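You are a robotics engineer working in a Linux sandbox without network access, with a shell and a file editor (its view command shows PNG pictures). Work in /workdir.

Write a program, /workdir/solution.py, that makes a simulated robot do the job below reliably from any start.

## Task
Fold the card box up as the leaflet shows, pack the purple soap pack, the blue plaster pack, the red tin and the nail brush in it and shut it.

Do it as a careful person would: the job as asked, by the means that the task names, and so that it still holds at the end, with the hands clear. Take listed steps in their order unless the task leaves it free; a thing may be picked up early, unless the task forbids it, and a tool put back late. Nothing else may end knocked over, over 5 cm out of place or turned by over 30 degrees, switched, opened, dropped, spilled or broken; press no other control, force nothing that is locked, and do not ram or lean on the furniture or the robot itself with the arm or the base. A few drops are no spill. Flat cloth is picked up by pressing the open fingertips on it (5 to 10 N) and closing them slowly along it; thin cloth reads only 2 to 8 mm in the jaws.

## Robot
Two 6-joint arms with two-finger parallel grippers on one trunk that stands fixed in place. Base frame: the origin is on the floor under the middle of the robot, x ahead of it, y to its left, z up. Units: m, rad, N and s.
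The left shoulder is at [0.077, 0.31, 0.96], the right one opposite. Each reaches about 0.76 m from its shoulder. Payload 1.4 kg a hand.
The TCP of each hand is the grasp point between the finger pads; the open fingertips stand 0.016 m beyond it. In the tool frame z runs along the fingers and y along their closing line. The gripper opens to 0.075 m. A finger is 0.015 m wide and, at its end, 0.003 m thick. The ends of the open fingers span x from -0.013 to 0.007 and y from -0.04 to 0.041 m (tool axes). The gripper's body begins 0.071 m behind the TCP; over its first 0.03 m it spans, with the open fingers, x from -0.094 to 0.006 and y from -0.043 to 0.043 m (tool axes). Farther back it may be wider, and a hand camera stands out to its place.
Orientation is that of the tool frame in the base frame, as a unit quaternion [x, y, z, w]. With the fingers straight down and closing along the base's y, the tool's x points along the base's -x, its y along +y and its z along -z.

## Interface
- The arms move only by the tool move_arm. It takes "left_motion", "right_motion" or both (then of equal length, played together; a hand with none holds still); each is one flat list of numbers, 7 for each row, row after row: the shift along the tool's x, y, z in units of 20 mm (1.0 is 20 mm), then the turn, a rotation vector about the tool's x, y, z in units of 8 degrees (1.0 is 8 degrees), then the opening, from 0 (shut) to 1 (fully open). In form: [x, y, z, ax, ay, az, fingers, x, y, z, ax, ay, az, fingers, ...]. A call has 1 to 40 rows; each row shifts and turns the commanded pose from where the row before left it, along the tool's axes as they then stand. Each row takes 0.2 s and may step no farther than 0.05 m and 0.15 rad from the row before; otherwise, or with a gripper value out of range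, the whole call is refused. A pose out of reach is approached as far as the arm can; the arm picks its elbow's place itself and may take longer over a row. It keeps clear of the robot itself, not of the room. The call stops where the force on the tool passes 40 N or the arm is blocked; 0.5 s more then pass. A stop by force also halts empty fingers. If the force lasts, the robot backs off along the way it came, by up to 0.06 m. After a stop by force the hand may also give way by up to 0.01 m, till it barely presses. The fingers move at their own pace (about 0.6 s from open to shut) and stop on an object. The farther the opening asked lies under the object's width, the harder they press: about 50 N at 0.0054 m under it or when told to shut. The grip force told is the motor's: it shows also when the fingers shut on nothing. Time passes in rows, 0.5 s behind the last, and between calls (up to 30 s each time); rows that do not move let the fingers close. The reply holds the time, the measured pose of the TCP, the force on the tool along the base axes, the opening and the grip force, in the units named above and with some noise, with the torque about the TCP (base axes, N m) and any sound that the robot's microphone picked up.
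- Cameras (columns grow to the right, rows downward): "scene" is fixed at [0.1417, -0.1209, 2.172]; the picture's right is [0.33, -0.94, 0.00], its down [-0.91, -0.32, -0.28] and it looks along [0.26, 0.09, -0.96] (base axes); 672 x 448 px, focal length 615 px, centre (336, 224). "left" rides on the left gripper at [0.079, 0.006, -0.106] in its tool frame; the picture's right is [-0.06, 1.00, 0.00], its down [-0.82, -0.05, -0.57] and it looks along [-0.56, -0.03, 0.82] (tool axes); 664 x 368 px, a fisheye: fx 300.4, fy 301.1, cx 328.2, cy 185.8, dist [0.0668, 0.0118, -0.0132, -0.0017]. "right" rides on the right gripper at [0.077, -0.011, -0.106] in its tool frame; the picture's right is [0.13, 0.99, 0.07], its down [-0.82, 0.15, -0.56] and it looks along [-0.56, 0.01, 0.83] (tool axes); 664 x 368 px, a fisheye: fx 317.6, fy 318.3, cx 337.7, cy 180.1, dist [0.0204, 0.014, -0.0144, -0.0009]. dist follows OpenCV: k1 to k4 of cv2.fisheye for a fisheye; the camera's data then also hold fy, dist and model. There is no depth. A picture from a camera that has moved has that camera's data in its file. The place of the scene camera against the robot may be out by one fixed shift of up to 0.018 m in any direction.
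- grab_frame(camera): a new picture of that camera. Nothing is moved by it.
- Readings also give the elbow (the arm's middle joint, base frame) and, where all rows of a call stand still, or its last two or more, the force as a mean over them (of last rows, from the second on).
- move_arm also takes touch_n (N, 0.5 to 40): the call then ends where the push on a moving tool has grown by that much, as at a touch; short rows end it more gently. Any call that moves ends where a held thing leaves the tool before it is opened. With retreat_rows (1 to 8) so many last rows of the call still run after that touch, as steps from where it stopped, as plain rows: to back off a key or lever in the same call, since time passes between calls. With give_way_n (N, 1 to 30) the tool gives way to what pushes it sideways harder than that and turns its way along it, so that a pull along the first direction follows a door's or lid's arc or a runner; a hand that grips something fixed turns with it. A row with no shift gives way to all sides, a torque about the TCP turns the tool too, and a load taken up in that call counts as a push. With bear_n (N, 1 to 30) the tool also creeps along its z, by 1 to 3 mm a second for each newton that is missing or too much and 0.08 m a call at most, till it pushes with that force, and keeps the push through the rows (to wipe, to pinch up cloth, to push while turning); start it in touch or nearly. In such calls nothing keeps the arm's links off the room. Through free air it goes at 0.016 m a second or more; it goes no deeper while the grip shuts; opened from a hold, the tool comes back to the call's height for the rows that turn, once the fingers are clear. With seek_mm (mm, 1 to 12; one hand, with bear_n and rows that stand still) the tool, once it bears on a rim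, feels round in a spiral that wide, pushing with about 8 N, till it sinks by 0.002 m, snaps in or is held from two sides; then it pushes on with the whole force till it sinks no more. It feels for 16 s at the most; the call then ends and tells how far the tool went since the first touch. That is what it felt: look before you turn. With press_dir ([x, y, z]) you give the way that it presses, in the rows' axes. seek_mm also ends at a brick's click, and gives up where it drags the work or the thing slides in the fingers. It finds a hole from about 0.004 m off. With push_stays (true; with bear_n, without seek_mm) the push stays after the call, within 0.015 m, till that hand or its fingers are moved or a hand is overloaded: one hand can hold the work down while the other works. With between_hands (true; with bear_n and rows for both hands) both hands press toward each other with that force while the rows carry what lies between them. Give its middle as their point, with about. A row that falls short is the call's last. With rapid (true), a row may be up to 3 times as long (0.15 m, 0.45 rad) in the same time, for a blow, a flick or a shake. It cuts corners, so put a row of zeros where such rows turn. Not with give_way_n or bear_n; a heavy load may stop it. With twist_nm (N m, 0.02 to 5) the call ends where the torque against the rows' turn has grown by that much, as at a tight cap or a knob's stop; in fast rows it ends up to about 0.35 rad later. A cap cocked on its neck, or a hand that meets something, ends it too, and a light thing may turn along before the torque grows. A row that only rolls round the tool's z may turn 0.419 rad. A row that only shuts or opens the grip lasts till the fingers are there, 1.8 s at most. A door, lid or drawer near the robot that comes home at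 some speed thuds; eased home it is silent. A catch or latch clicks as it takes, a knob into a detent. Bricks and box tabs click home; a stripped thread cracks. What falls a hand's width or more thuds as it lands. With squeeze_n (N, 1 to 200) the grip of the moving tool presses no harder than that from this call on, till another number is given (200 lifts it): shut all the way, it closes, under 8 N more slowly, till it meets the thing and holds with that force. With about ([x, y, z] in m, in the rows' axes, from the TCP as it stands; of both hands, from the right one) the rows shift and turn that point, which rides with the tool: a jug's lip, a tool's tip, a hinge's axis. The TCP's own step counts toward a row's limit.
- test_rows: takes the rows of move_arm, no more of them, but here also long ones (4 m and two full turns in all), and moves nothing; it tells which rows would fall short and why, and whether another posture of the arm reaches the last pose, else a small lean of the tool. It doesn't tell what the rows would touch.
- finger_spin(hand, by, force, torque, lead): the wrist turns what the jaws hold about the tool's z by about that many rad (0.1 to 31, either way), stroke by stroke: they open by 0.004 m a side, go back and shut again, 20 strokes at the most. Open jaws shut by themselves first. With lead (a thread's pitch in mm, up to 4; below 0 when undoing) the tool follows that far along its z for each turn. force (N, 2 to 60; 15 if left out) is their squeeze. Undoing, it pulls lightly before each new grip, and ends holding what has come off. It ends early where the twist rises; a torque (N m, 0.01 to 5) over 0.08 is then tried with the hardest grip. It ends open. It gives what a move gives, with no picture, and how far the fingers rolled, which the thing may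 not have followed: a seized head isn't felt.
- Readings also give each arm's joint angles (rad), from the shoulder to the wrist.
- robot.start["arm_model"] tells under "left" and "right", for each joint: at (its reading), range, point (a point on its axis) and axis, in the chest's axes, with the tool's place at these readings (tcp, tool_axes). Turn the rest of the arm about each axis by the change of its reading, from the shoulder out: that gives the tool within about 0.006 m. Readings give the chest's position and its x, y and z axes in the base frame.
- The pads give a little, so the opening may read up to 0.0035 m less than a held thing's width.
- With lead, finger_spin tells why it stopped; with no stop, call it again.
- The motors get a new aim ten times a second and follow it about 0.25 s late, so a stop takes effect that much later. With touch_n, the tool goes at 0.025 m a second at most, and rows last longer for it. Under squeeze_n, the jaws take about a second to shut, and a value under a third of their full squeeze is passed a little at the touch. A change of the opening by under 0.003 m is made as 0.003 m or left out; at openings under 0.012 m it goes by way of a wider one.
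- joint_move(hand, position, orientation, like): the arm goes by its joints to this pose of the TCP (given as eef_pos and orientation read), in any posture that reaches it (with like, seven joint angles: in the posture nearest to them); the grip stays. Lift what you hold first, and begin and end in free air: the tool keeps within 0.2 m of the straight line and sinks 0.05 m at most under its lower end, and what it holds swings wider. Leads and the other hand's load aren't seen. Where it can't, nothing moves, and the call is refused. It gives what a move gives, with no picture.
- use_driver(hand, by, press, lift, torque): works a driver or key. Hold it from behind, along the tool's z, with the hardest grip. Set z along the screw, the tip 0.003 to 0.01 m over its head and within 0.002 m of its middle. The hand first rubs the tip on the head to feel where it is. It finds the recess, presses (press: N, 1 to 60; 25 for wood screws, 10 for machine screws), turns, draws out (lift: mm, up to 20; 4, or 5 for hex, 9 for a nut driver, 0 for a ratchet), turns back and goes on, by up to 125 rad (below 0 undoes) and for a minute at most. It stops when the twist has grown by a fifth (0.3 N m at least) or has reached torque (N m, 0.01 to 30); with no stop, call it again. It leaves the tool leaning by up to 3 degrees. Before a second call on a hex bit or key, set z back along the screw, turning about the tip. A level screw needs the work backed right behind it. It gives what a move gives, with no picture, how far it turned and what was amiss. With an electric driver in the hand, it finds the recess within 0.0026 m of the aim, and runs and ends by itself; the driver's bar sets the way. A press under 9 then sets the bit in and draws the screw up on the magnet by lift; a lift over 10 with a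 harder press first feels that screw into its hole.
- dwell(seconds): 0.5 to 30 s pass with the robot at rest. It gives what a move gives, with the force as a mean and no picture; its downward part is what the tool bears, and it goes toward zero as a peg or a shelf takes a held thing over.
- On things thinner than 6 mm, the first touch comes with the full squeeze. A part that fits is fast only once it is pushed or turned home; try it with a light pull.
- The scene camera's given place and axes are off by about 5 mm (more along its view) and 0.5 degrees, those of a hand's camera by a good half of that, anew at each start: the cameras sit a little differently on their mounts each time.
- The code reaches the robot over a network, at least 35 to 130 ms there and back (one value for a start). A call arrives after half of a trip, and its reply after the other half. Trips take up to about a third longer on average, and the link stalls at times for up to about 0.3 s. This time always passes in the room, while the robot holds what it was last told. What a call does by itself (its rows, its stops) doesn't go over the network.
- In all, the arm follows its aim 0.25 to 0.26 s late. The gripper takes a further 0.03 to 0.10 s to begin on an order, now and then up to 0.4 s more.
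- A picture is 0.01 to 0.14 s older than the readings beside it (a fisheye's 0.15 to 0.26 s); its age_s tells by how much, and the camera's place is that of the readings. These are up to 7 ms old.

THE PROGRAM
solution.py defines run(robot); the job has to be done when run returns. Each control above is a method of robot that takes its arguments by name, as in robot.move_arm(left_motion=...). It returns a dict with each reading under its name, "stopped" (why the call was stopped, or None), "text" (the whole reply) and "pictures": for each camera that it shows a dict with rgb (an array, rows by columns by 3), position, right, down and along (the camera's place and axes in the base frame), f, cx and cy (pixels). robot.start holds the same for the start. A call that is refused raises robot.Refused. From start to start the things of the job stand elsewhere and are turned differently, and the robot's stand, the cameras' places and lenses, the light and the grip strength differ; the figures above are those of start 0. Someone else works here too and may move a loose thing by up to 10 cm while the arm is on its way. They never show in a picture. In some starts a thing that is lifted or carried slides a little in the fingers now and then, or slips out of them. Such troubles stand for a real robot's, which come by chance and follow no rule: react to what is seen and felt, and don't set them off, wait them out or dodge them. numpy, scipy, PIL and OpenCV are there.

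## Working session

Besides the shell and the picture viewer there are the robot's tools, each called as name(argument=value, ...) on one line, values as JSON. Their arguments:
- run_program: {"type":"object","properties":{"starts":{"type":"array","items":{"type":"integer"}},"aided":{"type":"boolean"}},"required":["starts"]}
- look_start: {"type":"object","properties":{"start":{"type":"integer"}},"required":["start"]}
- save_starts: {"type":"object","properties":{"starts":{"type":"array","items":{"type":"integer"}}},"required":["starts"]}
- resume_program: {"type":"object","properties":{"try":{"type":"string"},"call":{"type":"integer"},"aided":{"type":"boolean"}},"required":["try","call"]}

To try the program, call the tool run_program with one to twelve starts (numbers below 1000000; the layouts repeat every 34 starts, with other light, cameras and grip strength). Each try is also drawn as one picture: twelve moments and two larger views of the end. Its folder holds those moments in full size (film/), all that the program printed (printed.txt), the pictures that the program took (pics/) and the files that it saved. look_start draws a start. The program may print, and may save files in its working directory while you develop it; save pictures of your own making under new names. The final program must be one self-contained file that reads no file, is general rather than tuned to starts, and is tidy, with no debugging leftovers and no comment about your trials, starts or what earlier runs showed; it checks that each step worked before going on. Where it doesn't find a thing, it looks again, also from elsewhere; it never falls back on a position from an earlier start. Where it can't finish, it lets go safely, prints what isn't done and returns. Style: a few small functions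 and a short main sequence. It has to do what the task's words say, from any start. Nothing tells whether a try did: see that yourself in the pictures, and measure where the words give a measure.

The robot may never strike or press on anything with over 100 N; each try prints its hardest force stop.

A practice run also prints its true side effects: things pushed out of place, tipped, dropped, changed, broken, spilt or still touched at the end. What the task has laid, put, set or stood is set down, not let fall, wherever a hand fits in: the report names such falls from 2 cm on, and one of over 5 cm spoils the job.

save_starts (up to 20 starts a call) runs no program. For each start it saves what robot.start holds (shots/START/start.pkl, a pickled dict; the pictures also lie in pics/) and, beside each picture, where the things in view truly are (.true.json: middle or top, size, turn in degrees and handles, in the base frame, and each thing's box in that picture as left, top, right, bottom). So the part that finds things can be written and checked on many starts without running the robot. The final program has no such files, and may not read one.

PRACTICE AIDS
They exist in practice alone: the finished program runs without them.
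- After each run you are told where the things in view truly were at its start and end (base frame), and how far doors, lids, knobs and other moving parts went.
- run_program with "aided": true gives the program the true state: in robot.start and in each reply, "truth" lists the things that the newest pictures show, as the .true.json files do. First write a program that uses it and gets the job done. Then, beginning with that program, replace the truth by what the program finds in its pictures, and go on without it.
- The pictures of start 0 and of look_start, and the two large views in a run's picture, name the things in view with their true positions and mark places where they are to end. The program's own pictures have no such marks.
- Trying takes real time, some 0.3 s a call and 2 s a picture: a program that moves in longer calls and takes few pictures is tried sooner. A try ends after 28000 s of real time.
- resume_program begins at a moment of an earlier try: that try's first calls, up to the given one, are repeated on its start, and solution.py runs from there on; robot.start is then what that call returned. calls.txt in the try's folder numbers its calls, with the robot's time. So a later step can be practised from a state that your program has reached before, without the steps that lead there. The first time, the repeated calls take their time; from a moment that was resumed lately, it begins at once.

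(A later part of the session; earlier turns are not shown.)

```bash
cd /workdir/dev; wc -l src/*; cat src/70_handle.py
```

```text
  141 src/10_kin.py
   85 src/20_card.py
  201 src/30_arm.py
  211 src/40_sight.py
   95 src/45_items.py
   53 src/47_table.py
  235 src/60_bench.py
  107 src/65_survey.py
  142 src/70_handle.py
  267 src/72_fold.py
  148 src/75_pack.py
   78 src/78_shut.py
   72 src/79_main.py
 1835 total


# ---------------------------------------------------------------- handling the blank


def astride(name, along, slant, flip):
    """Poses with the jaws across a crease: inner fingertip at (u, z) from it, that wide open, tilted inward."""
    style = turn(X, slant) @ turn(Z, -90 * flip) @ DOWN
    return lambda u, z, width, tilt: CREASE[name] @ shift(u, along, z) @ turn(-Y, tilt) @ shift(width / 2) @ style


def meet_edge(bench, arm, name, pose, flip, u, width, tilt):
    """Slide the outer fingertip in along the table, to a little short of u from the crease, where it meets the panel's edge and nudges the blank."""
    out = (bench.place @ CREASE[name])[:3, 0]

    def at(back, up, force):
        return step(bench.place @ pose(u + back, up - HALF, -width, tilt), width, force, flip * width / 2)

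    arm.move(at(14, 14, 0 * Z))
    arm.move(at(14, 0, 0 * Z), at(14, 0, -3.5 * Z), pace=5)
    arm.insist(-Z, 1.5, 3)
    bench.place = shift(z=(arm.pose - arm.target)[2, 3]) @ bench.place
    arm.move(at(12, 0, -0.7 * Z), at(-6, 0, -0.7 * (Z + out)), pace=5)
    arm.insist(-out)
    gone = (carry(arm.pose, flip * width / 2 * Y) - carry(bench.place @ CREASE[name], u * X)) @ out
    bench.place = shift(*gone * out) @ bench.place


def shove(bench, place):
    """Slide the flat blank between two fingertips, one at each end."""
    course, plans = between(np.eye(4), inverse(bench.place) @ place), {}
    for name, arm in (("flap", bench.lid_arm()), ("inner", bench.lid_arm().other)):

        def way(along, slant, flip, tilt):
            pose = astride(name, along, slant, flip)
            return [*(course @ pose(DEPTH[name], -HALF, -50, tilt)), pose(DEPTH[name] + 14, 70, -50, tilt)]

        options = product((-60, 0, 60) if name == "flap" else (-80, 0, 80), range(-45, 46, 15), (1, -1), (-8, -20))
        plans[name] = bench.choose(options, way, [{}] * 6, lambda along, slant, flip, tilt: abs(along) / 25 + abs(slant) / 15 - tilt / 4, [arm], False)
    for plan in plans.values():
        bench.approach(plan.arm, plan.way[-1], 50)
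    for name, (_, arm, (along, slant, flip, tilt), _, _) in plans.items():
        meet_edge(bench, arm, name, astride(name, along, slant, flip), flip, DEPTH[name], 50, tilt)
    paths, places = {}, between(bench.place, shift(z=(bench.place - place)[2, 3]) @ place)
    for name, plan in plans.items():
        tips = places @ inverse(bench.place) @ plan.arm.target
        ahead = unit((tips[-1] - tips[0])[:3, 3])
        paths[plan.arm] = [step(tip, 50, ahead - 1.5 * (Z + (at @ CREASE[name])[:3, 0]), 25 * plan.option[2]) for tip, at in zip(tips, places)]
    together(paths, pace=6)
    bench.place = place
    for name, plan in plans.items():
        plan.arm.move(*(step(shift(*10 * (place @ CREASE[name])[:3, 0] + up * Z) @ plan.arm.target, 50) for up in (2, 70)), pace=10)
    bench.end(plans["flap"])


def clasp(radius, along, slant, flip):
    """The hand's pose, in a panel's frame, when it grips that panel by its faces."""
    return shift(radius, along) @ turn(Y, 90) @ turn(X, slant) @ turn(Z, -90 * flip) @ DOWN


def clears_ears(grip):
    """Whether fingers that grip a side like this fit between its ears."""
    outline = carry(grip, [(x, 0, -h) for h in range(0, 61, 5) for x in (6, -5 - 0.9 * h)])
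    return abs(outline[outline[:, 0] < 55, 1]).max() < 68


class Grasp:
    """A hand that takes one of these panels by its faces, to lead it through the states course(most) for the first of mosts in reach.
    The jaws come turned as for the first state, and fold the panel that far as they shut. If pinned, the other hand holds the blank before that."""

    def __init__(self, bench, names, bite, alongs, course, mosts=(0,), may_slide=True, pinned=False, **needs):
        self.bench, self.bite, depth = bench, bite, DEPTH[names[0]]

        def ahead(name):
            return self.states[0].get(name, bench.angles[name]) - bench.angles[name]

        def entry(name):
            return shift(depth - bite / 2 / cos(ahead(name))) @ turn(-Y, ahead(name)) @ shift(bite / 2 - depth)

        def way(name, *style):
            tips = np.array([frames[0][name] @ entry(name)] + [later[name] for later in frames[1:]]) @ clasp(depth - bite, *style)
            return [*tips, *(tips[[-1, 0]] @ shift(z=-bite - 25))]

        def fits(name, along, slant, flip):
            eared = any(PARENT[ear] == name and bench.angles[ear] > 45 for ear in EARS)
            return slant * flip <= 50 - ahead(name) / 3 and (not eared or clears_ears(clasp(depth - bite, along, slant, flip)))

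        for self.most in mosts:
            self.states = course(self.most)
            frames = [bench.frames(state) for state in [{}] + self.states]
            options = [o for o in product(names, alongs, range(-80, 81, 10), (1, -1)) if fits(*o)]
            with suppress(*[Trouble] * (self.most != mosts[-1])):
                self.plan = bench.choose(options, way, [{}] + self.states, lambda name, along, slant, flip: abs(slant) / 15 + abs(along) / 50,
                                         may_slide=may_slide and self.most == mosts[-1], **needs)
                break
        self.arm, self.name, self.grip = self.plan.arm, self.plan.option[0], clasp(depth - bite, *self.plan.option[1:])
        jaw = 36 + bite * sin(ahead(self.name)) / cos(ahead(self.name))
        bench.begin(self.plan if pinned else self.plan._replace(pin=None), jaw)
        bench.take(self.arm, bench.frames(place=bench.place)[self.name] @ entry(self.name) @ self.grip, jaw)

    def lead(self, states, force=0, at=(0, 0, 0)):
        """Lead the panel through these states, pressing this point of the blank on the table."""
        tips = [self.bench.frames(state, self.bench.place)[self.name] @ self.grip for state in states]
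        self.arm.move(*(step(tip, 0, -down * Z, at=carry(self.bench.place, at)) for tip, down in zip(tips, force * np.ones(len(tips)))), pace=7)

    def unpin(self, state):
        """Take the other hand away while the blank is held in this state."""
        angles, self.bench.angles = self.bench.angles, self.bench.angles | state
        try:
            self.arm.other.lift()
            self.bench.park(self.arm.other)
        finally:
            self.bench.angles, self.plan = angles, self.plan._replace(pin=None)

    def drop(self, *changed):
        self.arm.release(self.bite + 25)
        self.bench.end(self.plan, *changed)


def slide(bench, place):
    """Bring the blank to another place: by a side wall, if one stands."""
    clear_table(bench, between(bench.place, place))
    walls = [name for name in SIDES if bench.angles[name] > 40]
    if not walls:
        return shove(bench, place)
    stand_level(bench)
    moves = between(np.eye(4), inverse(bench.place) @ place, 4)
    grasp = Grasp(bench, walls, 24, (-40, 0, 40), lambda angle: [dict.fromkeys(walls, angle) | {"tipped": move} for move in moves],
                  (90,) if len(walls) > 1 else (90, 105, 120, 132), may_slide=False)
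    grasp.lead(grasp.states)
    bench.place = place
    grasp.drop()


def stand_level(bench):
    """Press the bottom down, if the box has tipped back on its lid."""
    if bench.angles["tilt"]:
        worker = bench.lid_arm()
        pin = bench.find_pin(worker.other, [(0, 0), (30, 0), (-30, 0)], [{"tilt": 0}], bench.place)[1]
        bench.press(worker.other, pin, -3 * Z)
        bench.angles["tilt"] = 0
        bench.end(Plan(0, worker, None, None, pin))
```

```bash
cd /workdir/dev; cat src/30_arm.py src/79_main.py; cat d.sh dry.py
```

```text
# ---------------------------------------------------------------- moving an arm

STIFFNESS = np.radians([80, 80, 80, 10, 10, 10])  # N m a degree
FRICTION = np.array([0.2, 0.18, 0.77, 0.63, 0.63, 0.5])  # degrees that a joint trails its aim
PLAY = np.array([0.17, 0.07, 0.04, 0.04, 0.05, 0.05])  # degrees that a link trails its motor
FLEX = np.array([0.05, 0.05, 0.05, 0.37, 0.37, 0.37])  # degrees a N m
SAG = np.array([0, 1.4, 0.8, 3.7, 5.7, 0])  # degrees for each metre that a joint holds the hand out


def step(tip, jaw, force=(0, 0, 0), lever=0.0, at=None):
    """A point of a path; the force is exerted at that point, or that far from the middle along the closing line."""
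    return tip, jaw, np.r_[force, np.cross(lever * tip[:3, 1] if at is None else at - tip[:3, 3], force) / 1000]


class Arm:
    """One arm. Its soft joints are aimed ahead by their friction and by the load that is wanted."""

    def __init__(self, robot, side):
        self.robot, self.side, self.other, self.adrift, self.clicks = robot, side, None, True, 0
        self.zero, self.base, self.mount = np.zeros(6), np.eye(4), np.eye(4)  # errors of the readings, the stand and the camera's place
        self.restart(robot.start)
        self.jaw = self.width

    def correct(self, errors):
        self.zero, self.mount = errors[:6], nudge(errors[12:15], errors[15:])
        self.base = nudge(shoulder(self.side) + errors[6:9], errors[9:12]) @ shift(*-shoulder(self.side))

    def read(self, reply):
        self.reply, self.motors, self.width = reply, joints_of(reply, self.side), 1000 * reply[self.side + "_width"]
        self.joints = self.motors + self.slack(self.motors)

    def restart(self, reply):
        self.lead, self.load = np.zeros(6), np.zeros(6)
        self.read(reply)
        self.aim, self.goal = tip_of(reply, self.side), self.joints

    def tip(self, joints):
        return self.base @ link_frames(self.side, joints + self.zero)[-1]

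    @property
    def pose(self):
        return self.tip(self.joints)

    @property
    def target(self):
        return self.tip(self.goal)

    def camera(self, view):
        return self.tip(view.joints) @ view.mount @ self.mount

    def solve(self, tips):
        joints = solve_joints(self.side, inverse(self.base) @ tips) - self.zero
        elbow = (joints[..., 2] + 64) / 2
        elbow -= np.clip(elbow, 0, 3 * max(abs(self.zero[3]) - 2, 0))  # the larger an arm's errors, the less it is trusted when stretched
        return joints, np.minimum(np.minimum(joints - LOW, HIGH - joints).min(-1), elbow)

    def balls(self, joints):
        frames = link_frames(self.side, joints + self.zero)
        return carry(self.base, np.stack([carry(frames[int(b[0])], b[1:4]) for b in BULK], axis=-2))

    def sees(self, joints, points):
        """The share of these points that the hand's camera has in sight past the fingers."""
        x, y, z = np.moveaxis(carry(inverse(self.tip(joints)), points) - LENS, -1, 0)
        return ((abs(atan(-x, z) - 26) < 17) & (atan(abs(y), np.hypot(x, z)) < 50)).mean(-1)

    def levers(self, joints, at=(0, 0, 0)):
        """The joints' torques for each unit of force and moment at this point of the hand."""
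        *frames, tip = link_frames(self.side, joints)
        axes = np.stack([frame[..., :3, :3] @ axis for frame, (_, axis) in zip(frames, LINKS)], axis=-2)
        spans = np.stack([carry(tip, at) - frame[..., :3, 3] for frame in frames], axis=-2)
        return np.concatenate([np.cross(axes, spans) / 1000, axes], axis=-1)

    def slack(self, joints):
        """How far the links stand off their motors: by their weight, by the play in the gears and by the load."""
        sag = SAG * self.levers(joints, (-44, 0, -112))[:, 2]
        return -sag - PLAY * np.clip(self.lead / FRICTION, -1, 1) - FLEX * (self.levers(joints) @ self.load)

    def drag(self, joints):
        """The shoulder's friction grows with the weight that it holds out."""
        frames = link_frames(self.side, joints)
        reach = [length((frames[k][:3, 3] - shoulder(self.side))[:2]) - 20 for k in (2, 3, 4, 6)]
        return FRICTION + np.eye(6)[1] * abs(np.dot(reach, (1.2, 0.48, 1.2, 0.34))) / 1000

    def aim_for(self, tip, load):
        joints = self.solve(tip)[0]
        drag = self.drag(joints)
        self.lead = np.clip(self.lead + 10 * (joints - self.goal), np.minimum(-drag, self.lead), np.maximum(drag, self.lead))
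        self.goal, self.load = joints, load
        aim = joints - self.slack(joints) + self.lead + self.levers(joints) @ load / STIFFNESS
        return link_frames(self.side, np.clip(aim, LOW, HIGH))[-1]

    def note(self, reply):
        self.clicks += reply.get("heard", "").count("click")
        for arm in (self, self.other):
            (arm.restart if reply["stopped"] else arm.read)(reply)
            arm.adrift |= bool(reply["stopped"])
        if reply["stopped"]:
            raise Trouble(reply["stopped"])

    def regain(self):
        """Make the commanded pose known again, after a call that was cut short."""
        tool = self.aim @ inverse(TIP)
        self.note(self.robot.joint_move(hand=self.side, position=(tool[:3, 3] / 1000).tolist(),
                                        orientation=Rotation.from_matrix(tool[:3, :3]).as_quat().tolist(),
                                        like=self.reply[self.side + "_joint angles"]))
        self.adrift = False

    def send(self, aims, **options):
        play({self: aims}, **options)

    def move(self, *path, **options):
        together({self: path}, **options)

    def grip(self, jaw, squeeze=200):
        self.send([(self.aim, jaw)] * 3, squeeze_n=squeeze)

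    def release(self, back=40, jaw=30):
        if self.load.any():
            self.send([(self.aim, max(self.jaw, self.width + 1))])
        self.move(step(self.target, max(self.jaw, self.width)), step(self.target, jaw), step(self.target @ shift(z=-back), jaw), pace=8, squeeze_n=200)

    def lift(self, height=70):
        jaw = self.jaw or 30
        self.move(step(self.pose, jaw), step(shift(z=height) @ self.pose, jaw), pace=10)

    def insist(self, direction, within=2, tries=8):
        """Push harder in this direction till the fingertips get there."""
        for _ in range(tries):
            lack = (self.target - self.pose)[:3, 3] @ direction
            if lack < within:
                return
            self.move((self.target, self.jaw, self.load + np.r_[direction * min(0.2 * lack + 0.3, 1.5), 0, 0, 0]))

    def push(self):
        """The force that the fingertips exert, from how far the joints trail."""
        weight = 1 / (self.drag(self.joints) * STIFFNESS)
        torque = (solve_joints(self.side, self.aim) - self.motors - self.lead) * STIFFNESS
        return np.linalg.lstsq(self.levers(self.joints)[:, :3] * weight[:, None], torque * weight, rcond=None)[0]

    def stance(self, points, lean=0, sway=0, roll=0):
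        """Fingers down at these points, leaning back toward the shoulder and sideways, and rolled."""
        x, y, z = np.moveaxis(np.asarray(points, float), -1, 0)
        bearing = atan(y - shoulder(self.side)[1], x - shoulder(self.side)[0])
        return shift(x, y, z) @ turn(Z, bearing) @ turn(-Y, lean) @ turn(X, sway) @ turn(Z, roll) @ DOWN


def play(aims, **options):
    """Play equally long lists of (aim, jaw), one for each arm that moves, as rows."""
    rows, trail, first = {arm: [] for arm in aims}, {arm: [arm.aim] for arm in aims}, next(iter(aims))
    for point in zip(*aims.values()):
        ways = [TIP @ inverse(arm.aim) @ aim @ inverse(TIP) for arm, (aim, _) in zip(aims, point)]
        count = int(max(max(length(way[:3, 3]) / 45, length(turn_of(way)) / 8) for way in ways)) + 1
        for arm, way, (aim, jaw) in zip(aims, ways, point):
            marks = between(np.eye(4), way, count + 1)
            for part in inverse(marks[:-1]) @ marks[1:]:
                rows[arm].append([*part[:3, 3] / 20, *turn_of(part) / 8, np.clip(jaw / JAW, 0, 1)])
            trail[arm] += list(arm.aim @ inverse(TIP) @ marks[1:] @ TIP)
            arm.aim, arm.jaw = aim, jaw
    for k in range(0, len(rows[first]), 40):
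        reply = first.robot.move_arm(**{arm.side + "_motion": np.ravel(rows[arm][k:k + 40]).tolist() for arm in aims}, **options)
        if "left the tool" in (reply["stopped"] or ""):  # also said when card gives way in the jaws: go on
            for arm in (first, first.other):
                arm.aim, arm.adrift = tip_of(reply, arm.side), True
            near = np.argmin([length((aim - first.aim)[:3].ravel() * np.tile((50, 50, 50, 1), 3)) for aim, _ in aims[first]])
            if first.other not in aims and first.other.load.any():
                first.other.send([(first.other.aim_for(first.other.target, first.other.load), first.other.jaw)])
            return play({arm: rest[near:] for arm, rest in aims.items()}, **options)
        first.note(reply)
        if short := re.search(r"(\w+) hand out of reach.*?\(row (\d+).*?short by ([\d.]+) m", reply["text"]):
            return cut_short(trail, short[1], k + int(short[2]), 1000 * float(short[3]), options)


def cut_short(trail, side, row, lack, options):
    """A call ended in this row, with one hand lacking that much. If the aims are nearly reached, that will do."""
    for arm, aims in trail.items():
        stride = length((aims[row] - aims[row - 1])[:3, 3])
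        arm.aim, arm.adrift = blend(aims[row], aims[row - 1], (arm.side == side) * lack / max(stride, lack, 1)), True
    if any(length((arm.aim - aims[-1])[:3, 3]) > 40 for arm, aims in trail.items()):
        for arm in trail:
            arm.goal = arm.joints
        raise Trouble(f"the {side} hand fell short")
    arm.note(arm.robot.move_arm(**{arm.side + "_motion": [0] * 6 + [min(arm.jaw / JAW, 1)] for arm in trail}, **options))


def together(paths, pace=25, **options):
    """The arms go through their steps in straight lines and in time with each other, pace mm a row."""
    fine = {arm: [(arm.target, arm.jaw, arm.load)] for arm in paths}
    for steps in zip(*paths.values()):
        count = 0
        for way, (tip, jaw, _) in zip(fine.values(), steps):
            gap = inverse(way[-1][0]) @ tip
            count = max(count, length(gap[:3, 3]) / pace, abs(jaw - way[-1][1]) / pace, length(turn_of(gap)) / min(6, pace))
        for way, (tip, jaw, load) in zip(fine.values(), steps):
            tip0, jaw0, load0 = way[-1]
            way += [(blend(tip0, tip, k), jaw0 + k * (jaw - jaw0), load0 + k * (load - load0)) for k in np.linspace(0, 1, int(count) + 2)[1:]]
    for arm, way in fine.items():
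        if arm.solve(np.array([tip for tip, _, _ in way[1:]]))[1].min() < -5.5:
            raise Trouble(f"out of the {arm.side} hand's reach")
    play({arm: [(arm.aim_for(tip, load), jaw) for tip, jaw, load in way[1:] + way[-1:]] for arm, way in fine.items()}, **options)


# ---------------------------------------------------------------- the job


def until(bench, done, task, stroke, *args):
    """Do a stroke till it is seen to have worked; after trouble, take the hands away and look at everything again."""
    for _ in range(7):
        if done():
            return
        try:
            lost = [item for item in bench.items if item.place is None]
            if lost:
                find_items(bench, lost)
            clear_table(bench, [bench.place])
            stroke(bench, *args)
        except (Trouble, bench.robot.Refused) as trouble:
            print(f"{task}: {trouble}")
            bench.withdraw()
            bench.look(bench.arms[0], *(name for name in HINGE if bench.angles[name] or name in args))
    if not done():
        raise Trouble(f"could not {task}")


def fold(bench, stroke, name, least, *args):
    until(bench, lambda: bench.angles[name] >= least, f"fold {name}", stroke, name, *args)


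def fold_tray(bench):
    near, far = sorted(SIDES, key=lambda name: (bench.place @ CREASE[name])[0, 3])
    fold(bench, raise_side, far, 66)
    fold(bench, tip_over, near, 38)
    for side in (near, far):
        fold(bench, flatten, side, 79, 148)
    for ear in EARS:
        fold(bench, fold_ear, ear, 76 + 6 * ear[2], 140 + 5 * ear[2])
    for side in (near, far):
        fold(bench, flatten, side, 74, 102)
    fold(bench, tip_over, "front", 33)
    fold(bench, curl, "rim", 40)
    until(bench, lambda: bench.latched, "lock the front wall", roll_front, "inner")


def fold_lid(bench):
    fold(bench, tip_over, "back", 30)
    for wing in WINGS:
        fold(bench, twist, wing, 42, 120)
    fold(bench, twist, "flap", 48, 122)
    for wing in WINGS:
        fold(bench, flatten, wing, 84, 160)


def shut(bench):
    swing_lid(bench)
    tuck_flap(bench)


def run(robot):
    bench, left = Bench(robot), "folded, packed or shut"
    try:
        survey(bench)
        fold_tray(bench)
        fold_lid(bench)
        left = "packed or shut"
        for item in bench.items:
            until(bench, lambda: item.packed, f"pack the {item.name}", pack, item)
        left = "shut"
        until(bench, lambda: bench.angles["back"] + bench.angles["lid"] > 160, "tuck the lid in", shut)
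        until(bench, lambda: bench.angles["back"] + bench.angles["lid"] > 174, "press the lid down", press_lid)
    except (Trouble, robot.Refused) as trouble:
        bench.withdraw()
        print(f"The box is not {left}: {trouble}")
#!/bin/bash
cd /workdir/dev; export OMP_NUM_THREADS=1; (seq 0 33 | xargs -P2 -n1 timeout 400 python3 dry.py) | sort -n > /tmp/dry.txt
"""kinematic dry run of the whole job on layouts; look is a no-op"""
exec(open("/workdir/dev/off.py").read())
import traceback
class Mock:
    class Refused(Exception): pass
    def __init__(s,n):
        s.start=shot(n)[0];s.T={h:tip_of(s.start,h)@inverse(TIP) for h in SIDE};s.r=dict(s.start);s.r['text']='';s.sq=200;s.t=0;s.calls=0;s.w={h:.075 for h in SIDE}
    def move_arm(s,**kw):
        s.r=dict(s.r);s.sq=kw.get('squeeze_n',s.sq);s.calls+=1
        for h in SIDE:
            rows=np.reshape(kw.get(h+'_motion',[]),(-1,7));s.t+=.2*len(rows)+.3
            for row in rows:
                s.T[h]=s.T[h]@nudge(row[:3]*20,row[3:6]*8);s.r[h+'_width']=row[6]*.075 if row[6] else .0025 if s.sq>20 else (.047 if s.w[h]>.074 else .033) if s.sq==8 else .042
                if row[6]: s.w[h]=row[6]*.075
            if kw and not len(rows): continue
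            j=solve_joints(h,s.T[h]@TIP);g=SIDE[h];a=B.arms[h=='right']
            if kw and abs(j-a.goal).max()<25: j=a.goal-a.slack(a.goal)
            s.r[h+'_joint angles']=np.radians([-g*j[0],j[1],0,j[2]+90,j[3]+90,g*j[4]+90,g*j[5]]);s.r[h+'_eef_pos']=s.T[h][:3,3]/1e3;s.r[h+'_orientation']=Rotation.from_matrix(s.T[h][:3,:3]).as_quat()
        return s.r
    def dwell(s,seconds): s.t+=seconds;return s.r
    def joint_move(s,hand,position,orientation,**k): return s.r
OUT=[];VERB=os.environ.get('V')
def say(*a): OUT.append(' '.join(map(str,a)))
def short(n): return n if isinstance(n,str) else n.name[:4] if isinstance(n,Item) else n[0][0]+''.join('+-'[v<0] for v in n[1:])
def survey(b):
    global B;B=b;o=bench_of(N);b.place,b.table,b.items=o.place,o.table,o.items
    for it in b.items:
        if it.place is None: it.place=shift(400,-520,b.place[2,3]-1.5);it.size=np.array(it.size)
        it.last=it.place
    for a in b.arms: a.move(*(step(tip,JAW) for tip in a.tip(np.linspace(a.goal,TUCKED,16))))
    b.park()
    if os.environ.get("Z"):
        for a in b.arms: a.zero[3]=5;a.base=shift(20)
def find_items(b,items):
    for it in items: it.last=it.place=shift(*LASTMOVE)@it.last
LOOKS=0
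def look(b,*a):
    global LOOKS;LOOKS+=1;b.views=[0]
Bench.look=look;trimmed=lambda v,p,a:p;Item.measure=lambda *a:True
def wrapf(name,f):
    g=globals()[name]
    def h(*a,**k): return f(g,*a,**k)
    globals()[name]=h
def _sl(g,b,p): say(f'[{CUR}>{p[0,3]:.0f},{p[1,3]:.0f}/{yaw(p):.0f}]');g(b,p)
def _as(g,b,it,p): g(b,it,p);it.last=it.place;say(f'({short(it)} {it.place[0,3]:.0f},{it.place[1,3]:.0f})' if VERB else f'({short(it)})')
def until(b,done,task,stroke,*args):
    global CUR;CUR=stroke.__name__[:5]+(' '+short(args[0]) if args else '')
    if not done() or stroke is flatten: clear_table(b,[b.place]);stroke(b,*args)
wrapf('slide',_sl);wrapf('set_aside',_as)
_tr=Bench.travel;_mv=Arm.move
def move(a,*p,**k):
    if k.get('pace')==45:
        r=B.room(a,a.solve(np.array([s[0] for s in p]))[0],B.place,avoid=a.other.balls(a.other.joints))
        if r.min()<0: say(f'!room {CUR} {r[0]:.0f} {r.min():.0f} {r[-1]:.0f}')
    if sys._getframe(1).f_code.co_name=="draw_near": globals()["LASTMOVE"]=(p[-1][0]-p[1][0])[:3,3];say("draw",LASTMOVE[:2].round())
    _mv(a,*p,**k)
Arm.move=move
if VERB:
    _ch=Bench.choose
    def ch(b,*a,**k): p=_ch(b,*a,**k);say('\n',CUR,p.arm.side[0],p.option,round(p.score),'' if p.pin is None else p.pin[:3,3]);return p
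    Bench.choose=ch
Bench.withdraw=lambda b:say('FAIL',CUR,[f'{f.name}' for f in traceback.extract_tb(sys.exc_info()[2])][-4:],sys.exc_info()[1])
import io,contextlib
if __name__=='__main__':
  for N in map(int,sys.argv[1:]):
    OUT.clear();LOOKS=0;CUR='';t0=time.time();m=Mock(N)
    with contextlib.redirect_stdout(io.StringIO()):
        try: run(m)
        except Exception: say('CRASH',CUR,[(f.name,f.lineno) for f in traceback.extract_tb(sys.exc_info()[2])][-3:],repr(sys.exc_info()[1])[:100])
    print(N,f'{time.time()-t0:.0f}s',*([f'robot {m.t:.0f}s calls {m.calls} looks {LOOKS}'] if VERB else []),*OUT,flush=True)
```

```bash
cd /workdir/dev; cat src/75_pack.py src/60_bench.py
```

```text
# ---------------------------------------------------------------- packing

SLOTS = {"nail brush": (-32, 46, 0), "tin": (50, 42, 0), "plaster pack": (33, -28, 0), "soap pack": (-44, -25, 90)}  # x, y and turn in the box
GENTLE = 8  # N of squeeze
HANDY = 490  # how far from a shoulder a thing can be taken from straight above
REMOTE = 620  # and how far with the hand leaning back a little
APART = 45  # mm that a thing has to lie off the blank


def handy(points, reach=HANDY):
    return np.min([length((points - shoulder(side))[..., :2]) for side in SIDE], axis=0) < reach


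def plan_carry(bench, item, goals, place, askew):
    """A plan, for the blank at this place, to bring an item to the first of these goals that can be reached; or None.
    The jaws may come askew by some angles, since they turn the item as they shut."""
    others = [other for other in bench.items if other is not item]
    tops = np.concatenate([card_points(bench.frames())] + [carry(inverse(place), other.top()) for other in others])
    turns = [(yaw, 0) for yaw in range(0, 360, 20)] if item.name == "tin" else list(product((0, 180), askew))
    yaw, off, lean, sway = np.array([(*how, lean, sway) for how, lean, sway in product(turns, range(-70, 71, 10), (-8, 0, 8))]).T
    holds = shift(z=7 + 30 * abs(sin(sway))) @ turn(X, sway) @ shift(z=6) @ turn(-Y, lean) @ shift(z=-6) @ DOWN
    picks = inverse(place) @ item.place @ turn(Z, yaw + off) @ holds
    fingers = carry(place @ picks, np.outer((0.5, -0.5), item.wide * Y))
    cramped = np.maximum(12 - np.min([other.distance(fingers) for other in others], axis=(0, 2)), 0)
    score = np.array([bench.rate(arm, picks[:, None], [{}], place) for arm in bench.arms])
    order = np.argsort(abs(lean) / 10 + abs(sway) / 3 + abs(off) / 3 + 2 * cramped - score, axis=None)
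    for a, k in zip(*np.unravel_index(order[score.flat[order] > 2], score.shape)):
        arm, drops = bench.arms[a], goals @ holds[k]
        for drop in drops[bench.rate(arm, drops[:, None], [{}], place) > CLEAR][:8]:
            line = between(picks[k], drop, 9)
            near = length(tops[:, None, :2] - line[:, :2, 3]) < 50 + length((line[1] - line[0])[:2, 3])
            way = np.array([picks[k], *shift(z=(tops[:, 2:] * near).max(0) + 18) @ line, drop, picks[k] @ shift(z=-95)])
            if bench.rate(arm, way[None], [{}], place)[0] > 2:
                return Plan(AMPLE, arm, inverse(holds[k]), way, None)
    return None


def look_closely(bench, item):
    """Measure an item in the last view from the hand."""
    if not item.measure(bench.views[:1], stacked(bench.place, bench.angles)):
        item.place = None
        raise Trouble(f"the {item.name} isn't where it was")


def set_down(bench, item, goals, askew=(0,)):
    """Pick an item up, after a close look at it, and set it down at one of these goals in the blank's frame."""
    for looked in (False, True):
        plan = plan_carry(bench, item, goals, bench.place, askew)
        if not plan:
            raise Trouble(f"no hand can carry the {item.name}")
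        arm = plan.arm
        bench.park(arm.other)
        bench.travel(arm, bench.place @ plan.way[-1], item.wide)
        if not looked:
            bench.look(arm)
            look_closely(bench, item)
    pick, *flight, drop, _ = bench.place @ plan.way
    arm.move(step(shift(z=TALL + 5) @ pick, item.wide), pace=15)
    arm.move(step(pick, item.wide), pace=10)
    arm.grip(0, GENTLE)
    item.place = None
    for path, pace, slack in (([step(tip, 0) for tip in flight], 20, 12), ([step(drop, 0, -Z)], 8, item.size[1] - 8)):
        if abs(arm.width - item.size[1]) > slack:
            raise Trouble(f"the {item.name} is not in the hand")
        arm.move(*path, pace=pace)
    item.place = drop @ plan.option
    arm.grip(arm.width + 9)
    arm.move(step(shift(z=65) @ drop, arm.jaw), pace=14)


def free_spots(bench, item):
    """Spots on the table where this item would be easy to take."""
    spots = carry(bench.table.edge, ground((200, 0, 0), (200, 560), 20)).reshape(-1, 3)
    room = [bench.table.margin(spots), bench.table.distance(spots) - 40, spots[:, 0] - PLATE[0] - 40]
    return spots[handy(spots) & (np.min(room + [other.distance(spots) - 20 for other in bench.items if other is not item], axis=0) > 55)]


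def draw_near(bench, item):
    """Press the fingertips on an item that lies too far off to be gripped, and draw it nearer along the table."""
    start = item.place[:3, 3]

    def way(arm, heading, *stance):
        tip, move = arm.stance(start + (TALL - 2) * Z, *stance), shift(*90 * COMPASS[:, heading])
        return inverse(bench.place) @ [tip, move @ tip, shift(z=50) @ move @ tip, shift(z=60) @ tip @ shift(z=-30)]

    def worth(arm, heading):
        lane = carry(shift(*np.outer(COMPASS[:, heading], (30, 60, 90))), start)
        room = [card_distance(lane, bench.frames(place=bench.place)), bench.table.distance(lane) - 30]
        room += [other.distance(lane) for other in bench.items if other is not item]
        return 5 * min(np.min(room), 50) - length(lane[-1] - shoulder(arm.side))

    headings = [(arm, max(range(0, 360, 10), key=partial(worth, arm))) for arm in bench.arms]
    plan = bench.choose([(*heading, *stance) for heading in headings for stance in STANCES], way, [{}],
                        lambda arm, heading, lean, sway, roll: lean / 10 + abs(sway) / 10 + abs(roll) / 20, may_slide=False)
    bench.begin(plan, 16)
    look_closely(bench, item)
    first, last = shift(*item.place[:3, 3] + (TALL - 2) * Z - (bench.place @ plan.way[0])[:3, 3]) @ bench.place @ plan.way[:2]
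    item.place = None
    plan.arm.move(step(shift(z=15) @ first, 16), step(first, 16), step(first, 16, -4 * Z), step(last, 16, unit((last - first)[:3, 3]) - 4 * Z), pace=8)
    plan.arm.lift(50)
    bench.park()
    find_items(bench, [item])


def set_aside(bench, item, places):
    """Put an item where it is easy to take, well away from the blank in these places."""
    spots, askew = free_spots(bench, item), range(-36, 37, 12)
    gaps = np.min([card_distance(spots, panel_frames(place, {})) for place in (*places, bench.home())], axis=0)
    order = np.argsort(length(spots - item.place[:3, 3]) / 5 - np.minimum(gaps, 180))
    spots = spots[order[gaps[order] > APART + 45]][::3]
    goals = (shift(*spots.T)[:, None] @ turn(Z, range(0, 360, 30))).reshape(-1, 4, 4)
    for _ in range(3):
        if plan_carry(bench, item, inverse(bench.place) @ goals, bench.place, askew):
            break
        draw_near(bench, item)
    set_down(bench, item, inverse(bench.place) @ goals, askew)


def clear_table(bench, places):
    """Set aside what lies too near to the blank in these places, or so far off that the box would bar the way to it."""
    for item in bench.items:
        gap = min(card_distance(item.top(), bench.frames(place=place)).min() for place in places)
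        if not item.packed and (gap < APART or not handy(item.place[:3, 3], REMOTE)):
            set_aside(bench, item, places)


def slots(item):
    x, y, yaw = SLOTS[item.name]
    return shift(x, y, HALF) @ turn(Z, yaw + np.arange(0, 360, 30 if item.name == "tin" else 180))


def pack(bench, item):
    """Put an item into the box. What lies far off is fetched nearer first, and the box is slid to where all of it can be put in."""
    loose = [other for other in bench.items if not other.packed]

    def suits(place):
        return AMPLE * all(plan_carry(bench, other, slots(other), place, (0,)) for other in loose)

    stand_level(bench)
    for other in loose:
        if not handy(other.place[:3, 3]) and not plan_carry(bench, other, slots(other), bench.place, (0,)):
            set_aside(bench, other, [bench.place])
    if not suits(bench.place):
        slide(bench, bench.better_place(suits))
    set_down(bench, item, slots(item))
    item.packed = True


# ---------------------------------------------------------------- the two arms at the table

TUCKED = np.array([0.0, 0, 5, -12, 0, 0])  # hand drawn in and up
PARKED = np.array([38.0, 0, 0, 0, -20, -80])  # from there, out of the way with the camera on the table's middle
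PLATE = (180, np.inf, 895)  # front and top of what the arms stand on
SPAN = 620  # how far out to the sides the arms may go
STANCES = np.array(sorted(product((5, 20, 35, 50, 60), (-40, -20, 0, 20, 40), range(-105, 106, 35)),  # lean, sway and roll of a pinning hand
                          key=lambda stance: length(np.divide(stance, (20, 20, 100)))))
CLEAR, AMPLE = 5.0, 14.0  # mm of room (or thirds of a degree to a joint's end) that do, and that are plenty
FIRM = 12  # N with which a hand pins the blank
Plan = namedtuple("Plan", "score arm option way pin")


def arm_distance(points, balls):
    """How far these points are from an arm, given by its balls in any number of postures."""
    return (length(points[..., None, None, :] - balls.reshape(-1, len(RADIUS), 3)) - RADIUS).min((-1, -2))


class Bench:
    """The arms, and what is known of the blank and the table."""

    def __init__(self, robot):
        self.robot, self.arms = robot, [Arm(robot, side) for side in SIDE]
        self.arms[0].other, self.arms[1].other = self.arms[::-1]
        self.place, self.angles, self.latched = shift(420, -60, 740), dict(FLAT), False
        self.table, self.scene, self.items, self.views = None, None, [Item(name) for name in KINDS], []

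    def snap(self, arm):
        """A view from this arm's hand, or with None from the scene camera."""
        camera = arm.side if arm else "scene"
        view = View(self.robot.grab_frame(camera=camera)["pictures"][camera])
        if arm:
            view.joints, view.mount = arm.joints, inverse(link_frames(arm.side, arm.motors)[-1]) @ view.pose
            view.pose = arm.camera(view)
        elif self.scene is not None:
            view.pose = self.scene
        return view

    def look(self, arm, *changed):
        """Find the blank's place, as this hand has it, and its angles; those of the changed creases may be far from what is expected."""
        self.robot.dwell(seconds=0.5)
        self.views = [self.snap(owner) for owner in (arm, arm.other, None)]
        fixed, place = LOCKED if self.latched else {}, shift(z=HALF + (self.table.edge - self.place)[2, 3]) @ self.place
        self.place, self.angles = track(self.views, place, self.angles | fixed, changed, fixed)

    def frames(self, state=None, place=np.eye(4)):
        return panel_frames(place, self.angles | (state or {}))

    def clicks(self):
        return sum(arm.clicks for arm in self.arms)

    def lid_arm(self):
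        return max(self.arms, key=lambda arm: SIDE[arm.side] * self.place[1, 1])

    def home(self):
        """Where most steps are easy: in the middle, with the lid turned a little toward the robot."""
        side = SIDE[self.lid_arm().side]
        return shift(420, -60 * side, self.place[2, 3]) @ turn(Z, 90 - 80 * side)

    def room(self, arm, joints, place, state=None, fingers=True, avoid=None):
        """The least room round the arm in these postures: to the table, the robot, the card and the balls to avoid."""
        count = len(RADIUS) - 3 * (not fingers)
        balls, radius = arm.balls(joints)[..., :count, :], RADIUS[:count]
        raised = {k: f for k, f in self.frames(state).items() if carry(f, OUTLINE[k])[:, 2].max() > 6}
        gaps = [card_distance(carry(inverse(place), balls), raised), self.table.distance(balls), SPAN - abs(balls[..., 1]),
                balls[..., 2] - place[2, 3] + 30 * (np.arange(count) >= len(RADIUS) - 3), length(np.maximum(balls - PLATE, 0)),
                length((balls - shoulder(arm.side))[..., :2]) - 70 + np.maximum(balls[..., 2] - 1060, 200 * (BULK[:count, 0] == 1)),
                length((balls - shoulder(arm.other.side))[..., :2]) - 130]
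        if avoid is not None:
            gaps.append(arm_distance(balls, avoid) - 15)
        return (np.min(gaps, axis=0) - radius).min(-1)

    def rate(self, arm, ways, states, place, **checks):
        """The room that each way (poses in the blank's frame, one for each state of the card, further ones for the first) leaves this arm."""
        joints, margin = arm.solve(place @ ways)
        score = np.minimum(3 * margin.min(-1), AMPLE)
        for k, state in zip(range(ways.shape[1]), states + states[:1] * ways.shape[1]):
            ok = score > 0
            if ok.any():
                score[ok] = np.minimum(score[ok], self.room(arm, joints[ok, k], place, state, **checks))
        return score

    def over(self, tips):
        """These poses at one spot, raised clear of the card there."""
        card, spot = card_points(self.frames()), np.reshape(tips, (-1, 4, 4))[0, :3, 3]
        return shift(z=card[length((card - spot)[:, :2]) < 25, 2].max(initial=50) + 30 - spot[2]) @ tips

    def find_pin(self, arm, spots, states, place, avoid=None):
        """The room and the pose for a hand that holds the blank at one of these spots: points to press on, or lists of poses; the first are best."""
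        best = 0, None
        for spot in spots:
            if fingers := np.ndim(spot) == 1:
                spot = inverse(place) @ arm.stance(carry(place, (*spot, HALF)[:3]), *STANCES.T)
            tips = np.array(spot)[:, None]
            if self.table.margin((place @ spot[0])[:3, 3]) > 12:
                joints = arm.solve(place @ spot)[0]
                aimed = arm.balls(joints - fingers * FIRM * arm.levers(joints)[..., 2] / STIFFNESS)
                gaps = np.minimum(length(np.maximum(aimed - PLATE, 0)) + 15, np.inf if avoid is None else arm_distance(aimed, avoid))
                score = np.min([self.rate(arm, np.repeat(tips, len(states), 1), states, place, fingers=fingers, avoid=avoid),
                                self.rate(arm, self.over(tips), [{}], place), (gaps - RADIUS).min(-1)], axis=0)
                k = np.argmax(score - np.linspace(0, 2, len(score)))
                if score[k] > best[0] + 1:
                    best = score[k], spot[k]
                if best[0] > AMPLE - 2:
                    break
        return best

    def choose(self, options, way, states, cost, arms=None, may_slide=True, on=(), spots=()):
        """The best plan for a stroke, with the points "on" over the table and the other hand holding one of the spots, if any.
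        Where nothing suits, the blank is first slid elsewhere."""
        options, arms = list(options), arms or self.arms
        ways, costs = np.array([way(*option) for option in options]), np.array([cost(*option) for option in options])

        def best(place):
            score = np.array([self.rate(arm, ways, states, place, fingers=False) for arm in arms])
            footing = self.table.margin(place[:3, 3]) - 30 if may_slide else AMPLE
            score = np.minimum(score, self.table.margin(carry(place, np.reshape(on, (-1, 3)))).min(initial=footing))
            order = np.argsort(costs - score + 10 * np.maximum(CLEAR - score, 0), axis=None)[:6 if spots else 1]
            plan = Plan(0, *[None] * 4)
            for a, k in zip(*np.unravel_index(order, score.shape)):
                arm, room, pin = arms[a], score[a, k], None
                if spots and room > plan.score + 2:
                    room, pin = self.find_pin(arm.other, spots, states, place, arm.balls(arm.solve(place @ ways[k])[0]))
                if min(room, score[a, k]) > plan.score + 2:
                    plan = Plan(min(room, score[a, k]), arm, options[k], ways[k], pin)
            return plan

        for _ in range(2 * may_slide):
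            if best(self.place).score >= CLEAR:
                break
            slide(self, self.better_place(lambda place: best(place).score))
        plan = best(self.place)
        if not plan.score:
            raise Trouble("no hand gets there")
        return plan

    def better_place(self, score):
        """A place that the blank can be slid to, near home, with a good score."""
        dx, dy, yaw = np.array(list(product(range(-100, 101, 20), range(-180, 181, 30), range(-56, 57, 8)))).T
        places, card = shift(dx, dy) @ self.home() @ turn(Z, yaw), card_points(self.frames())[::3]
        remote = sum(weight * length(carry(places, card) - carry(at, card)).mean(-1) for weight, at in ((2, self.home()), (1, self.place)))
        best = CLEAR, None
        for tried, place in enumerate(place for place in places[np.argsort(remote)] if self.table.takes(card, between(self.place, place))):
            best = max(best, (score(place), place), key=lambda pair: pair[0])
            if best[0] > max(AMPLE - 2 - tried / 20, CLEAR):
                break
        if best[1] is None:
            raise Trouble("no place on the table suits")
        return best[1]

    def travel(self, arm, tip, jaw):
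        """Go through free air, drawing the hand in as far as that takes."""
        if arm.adrift:
            arm.restart(arm.reply)
        start, end = arm.goal, arm.solve(tip)[0]
        best = None
        for tuck in (0, 0.2, 0.4, 0.7, 1):
            corners = [start, *(j + tuck * (TUCKED - j) * (0, 1, 1, 1, 1, 0) for j in (start, end)), end]
            path = np.concatenate([np.linspace(a, b, int(abs(b - a).max() / 5) + 2)[1:] for a, b in zip(corners, corners[1:])])
            room = self.room(arm, path, self.place, avoid=arm.other.balls(arm.other.joints))
            if best is None or room.min() > best[0] + 2:
                best = room.min(), path
            if room.min() >= min(25, room[0] - 1, room[-1] - 1):
                break
        arm.move(*(step(pose, jaw) for pose in arm.tip(best[1])), pace=45)
        if arm.adrift:
            with suppress(self.robot.Refused):
                arm.regain()

    def park(self, *arms):
        for arm in arms or self.arms:
            rest = TUCKED + PARKED * SIDE[arm.side]
            if arm.adrift or abs(arm.goal - rest).max() > 8:
                self.travel(arm, arm.tip(rest), arm.jaw)

    def approach(self, arm, tip, jaw):
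        """Bring a hand to this pose over the blank, and see from there that the blank is still in its place."""
        place = self.place
        self.travel(arm, place @ tip, jaw)
        self.look(arm)
        if length(((self.place - place) @ tip)[:3, 3]) > 22:
            raise Trouble("the box has moved")
        if arm.joints[2] < -15:
            self.place = trimmed(self.views[0], self.place, self.angles)

    def press(self, arm, pin, force=-FIRM * Z, back=0):
        """Bring the shut fingers down to this pose on the blank, from that far back, and press with this force."""
        if pin is None:
            raise Trouble("no hand gets there")
        self.approach(arm, self.over(pin) @ shift(z=-back), 2)
        tip = self.place @ pin
        arm.move(step(shift(z=12) @ tip, 2), pace=15)
        arm.move(step(tip, 2), step(tip, 2, self.place[:3, :3] @ force), pace=6)

    def take(self, arm, tip, jaw):
        arm.move(step(tip, jaw), pace=12)
        arm.grip(0)
        if arm.width < 1:
            raise Trouble("the jaws missed the card")

    def clamp(self, arm, pin):
        self.approach(arm, self.over(pin), 40)
        self.take(arm, self.place @ pin, 40)

    def begin(self, plan, jaw, hold=None):
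        """Set the holding hand, if any, and bring the working hand to the last pose of its way, which is where it starts from."""
        if plan.pin is None:
            self.park(plan.arm.other)
        else:
            self.park(plan.arm)
            (hold or self.press)(plan.arm.other, plan.pin)
            self.angles["tilt"] = int(plan.pin[1, 3] > CREASE["back"][1, 3] and self.angles["back"] > 15)
        self.approach(plan.arm, plan.way[-1], jaw)

    def end(self, plan, *changed):
        """Take both hands away and see what has come of a stroke."""
        self.park(plan.arm)
        if plan.pin is not None:
            plan.arm.other.lift()
        self.park()
        self.look(plan.arm, *changed)

    def withdraw(self):
        """Let go and take both hands away, from wherever they are."""
        low = [arm for arm in self.arms if arm.pose[2, 3] < self.place[2, 3] + 250]
        for arm in (arm for arm in self.arms * 2 if arm in low):
            with suppress(Trouble, self.robot.Refused):
                arm.move(step(arm.pose, min(arm.jaw, arm.width)), step(arm.pose, min(arm.width + 20, JAW)), pace=8)
                arm.move(*(step(shift(z=20) @ arm.target @ shift(z=-back), JAW) for back in (10, 65)), pace=12, squeeze_n=200)
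                low.remove(arm)
        for arm in self.arms * 2:
            with suppress(Trouble, self.robot.Refused):
                self.park(arm)
```

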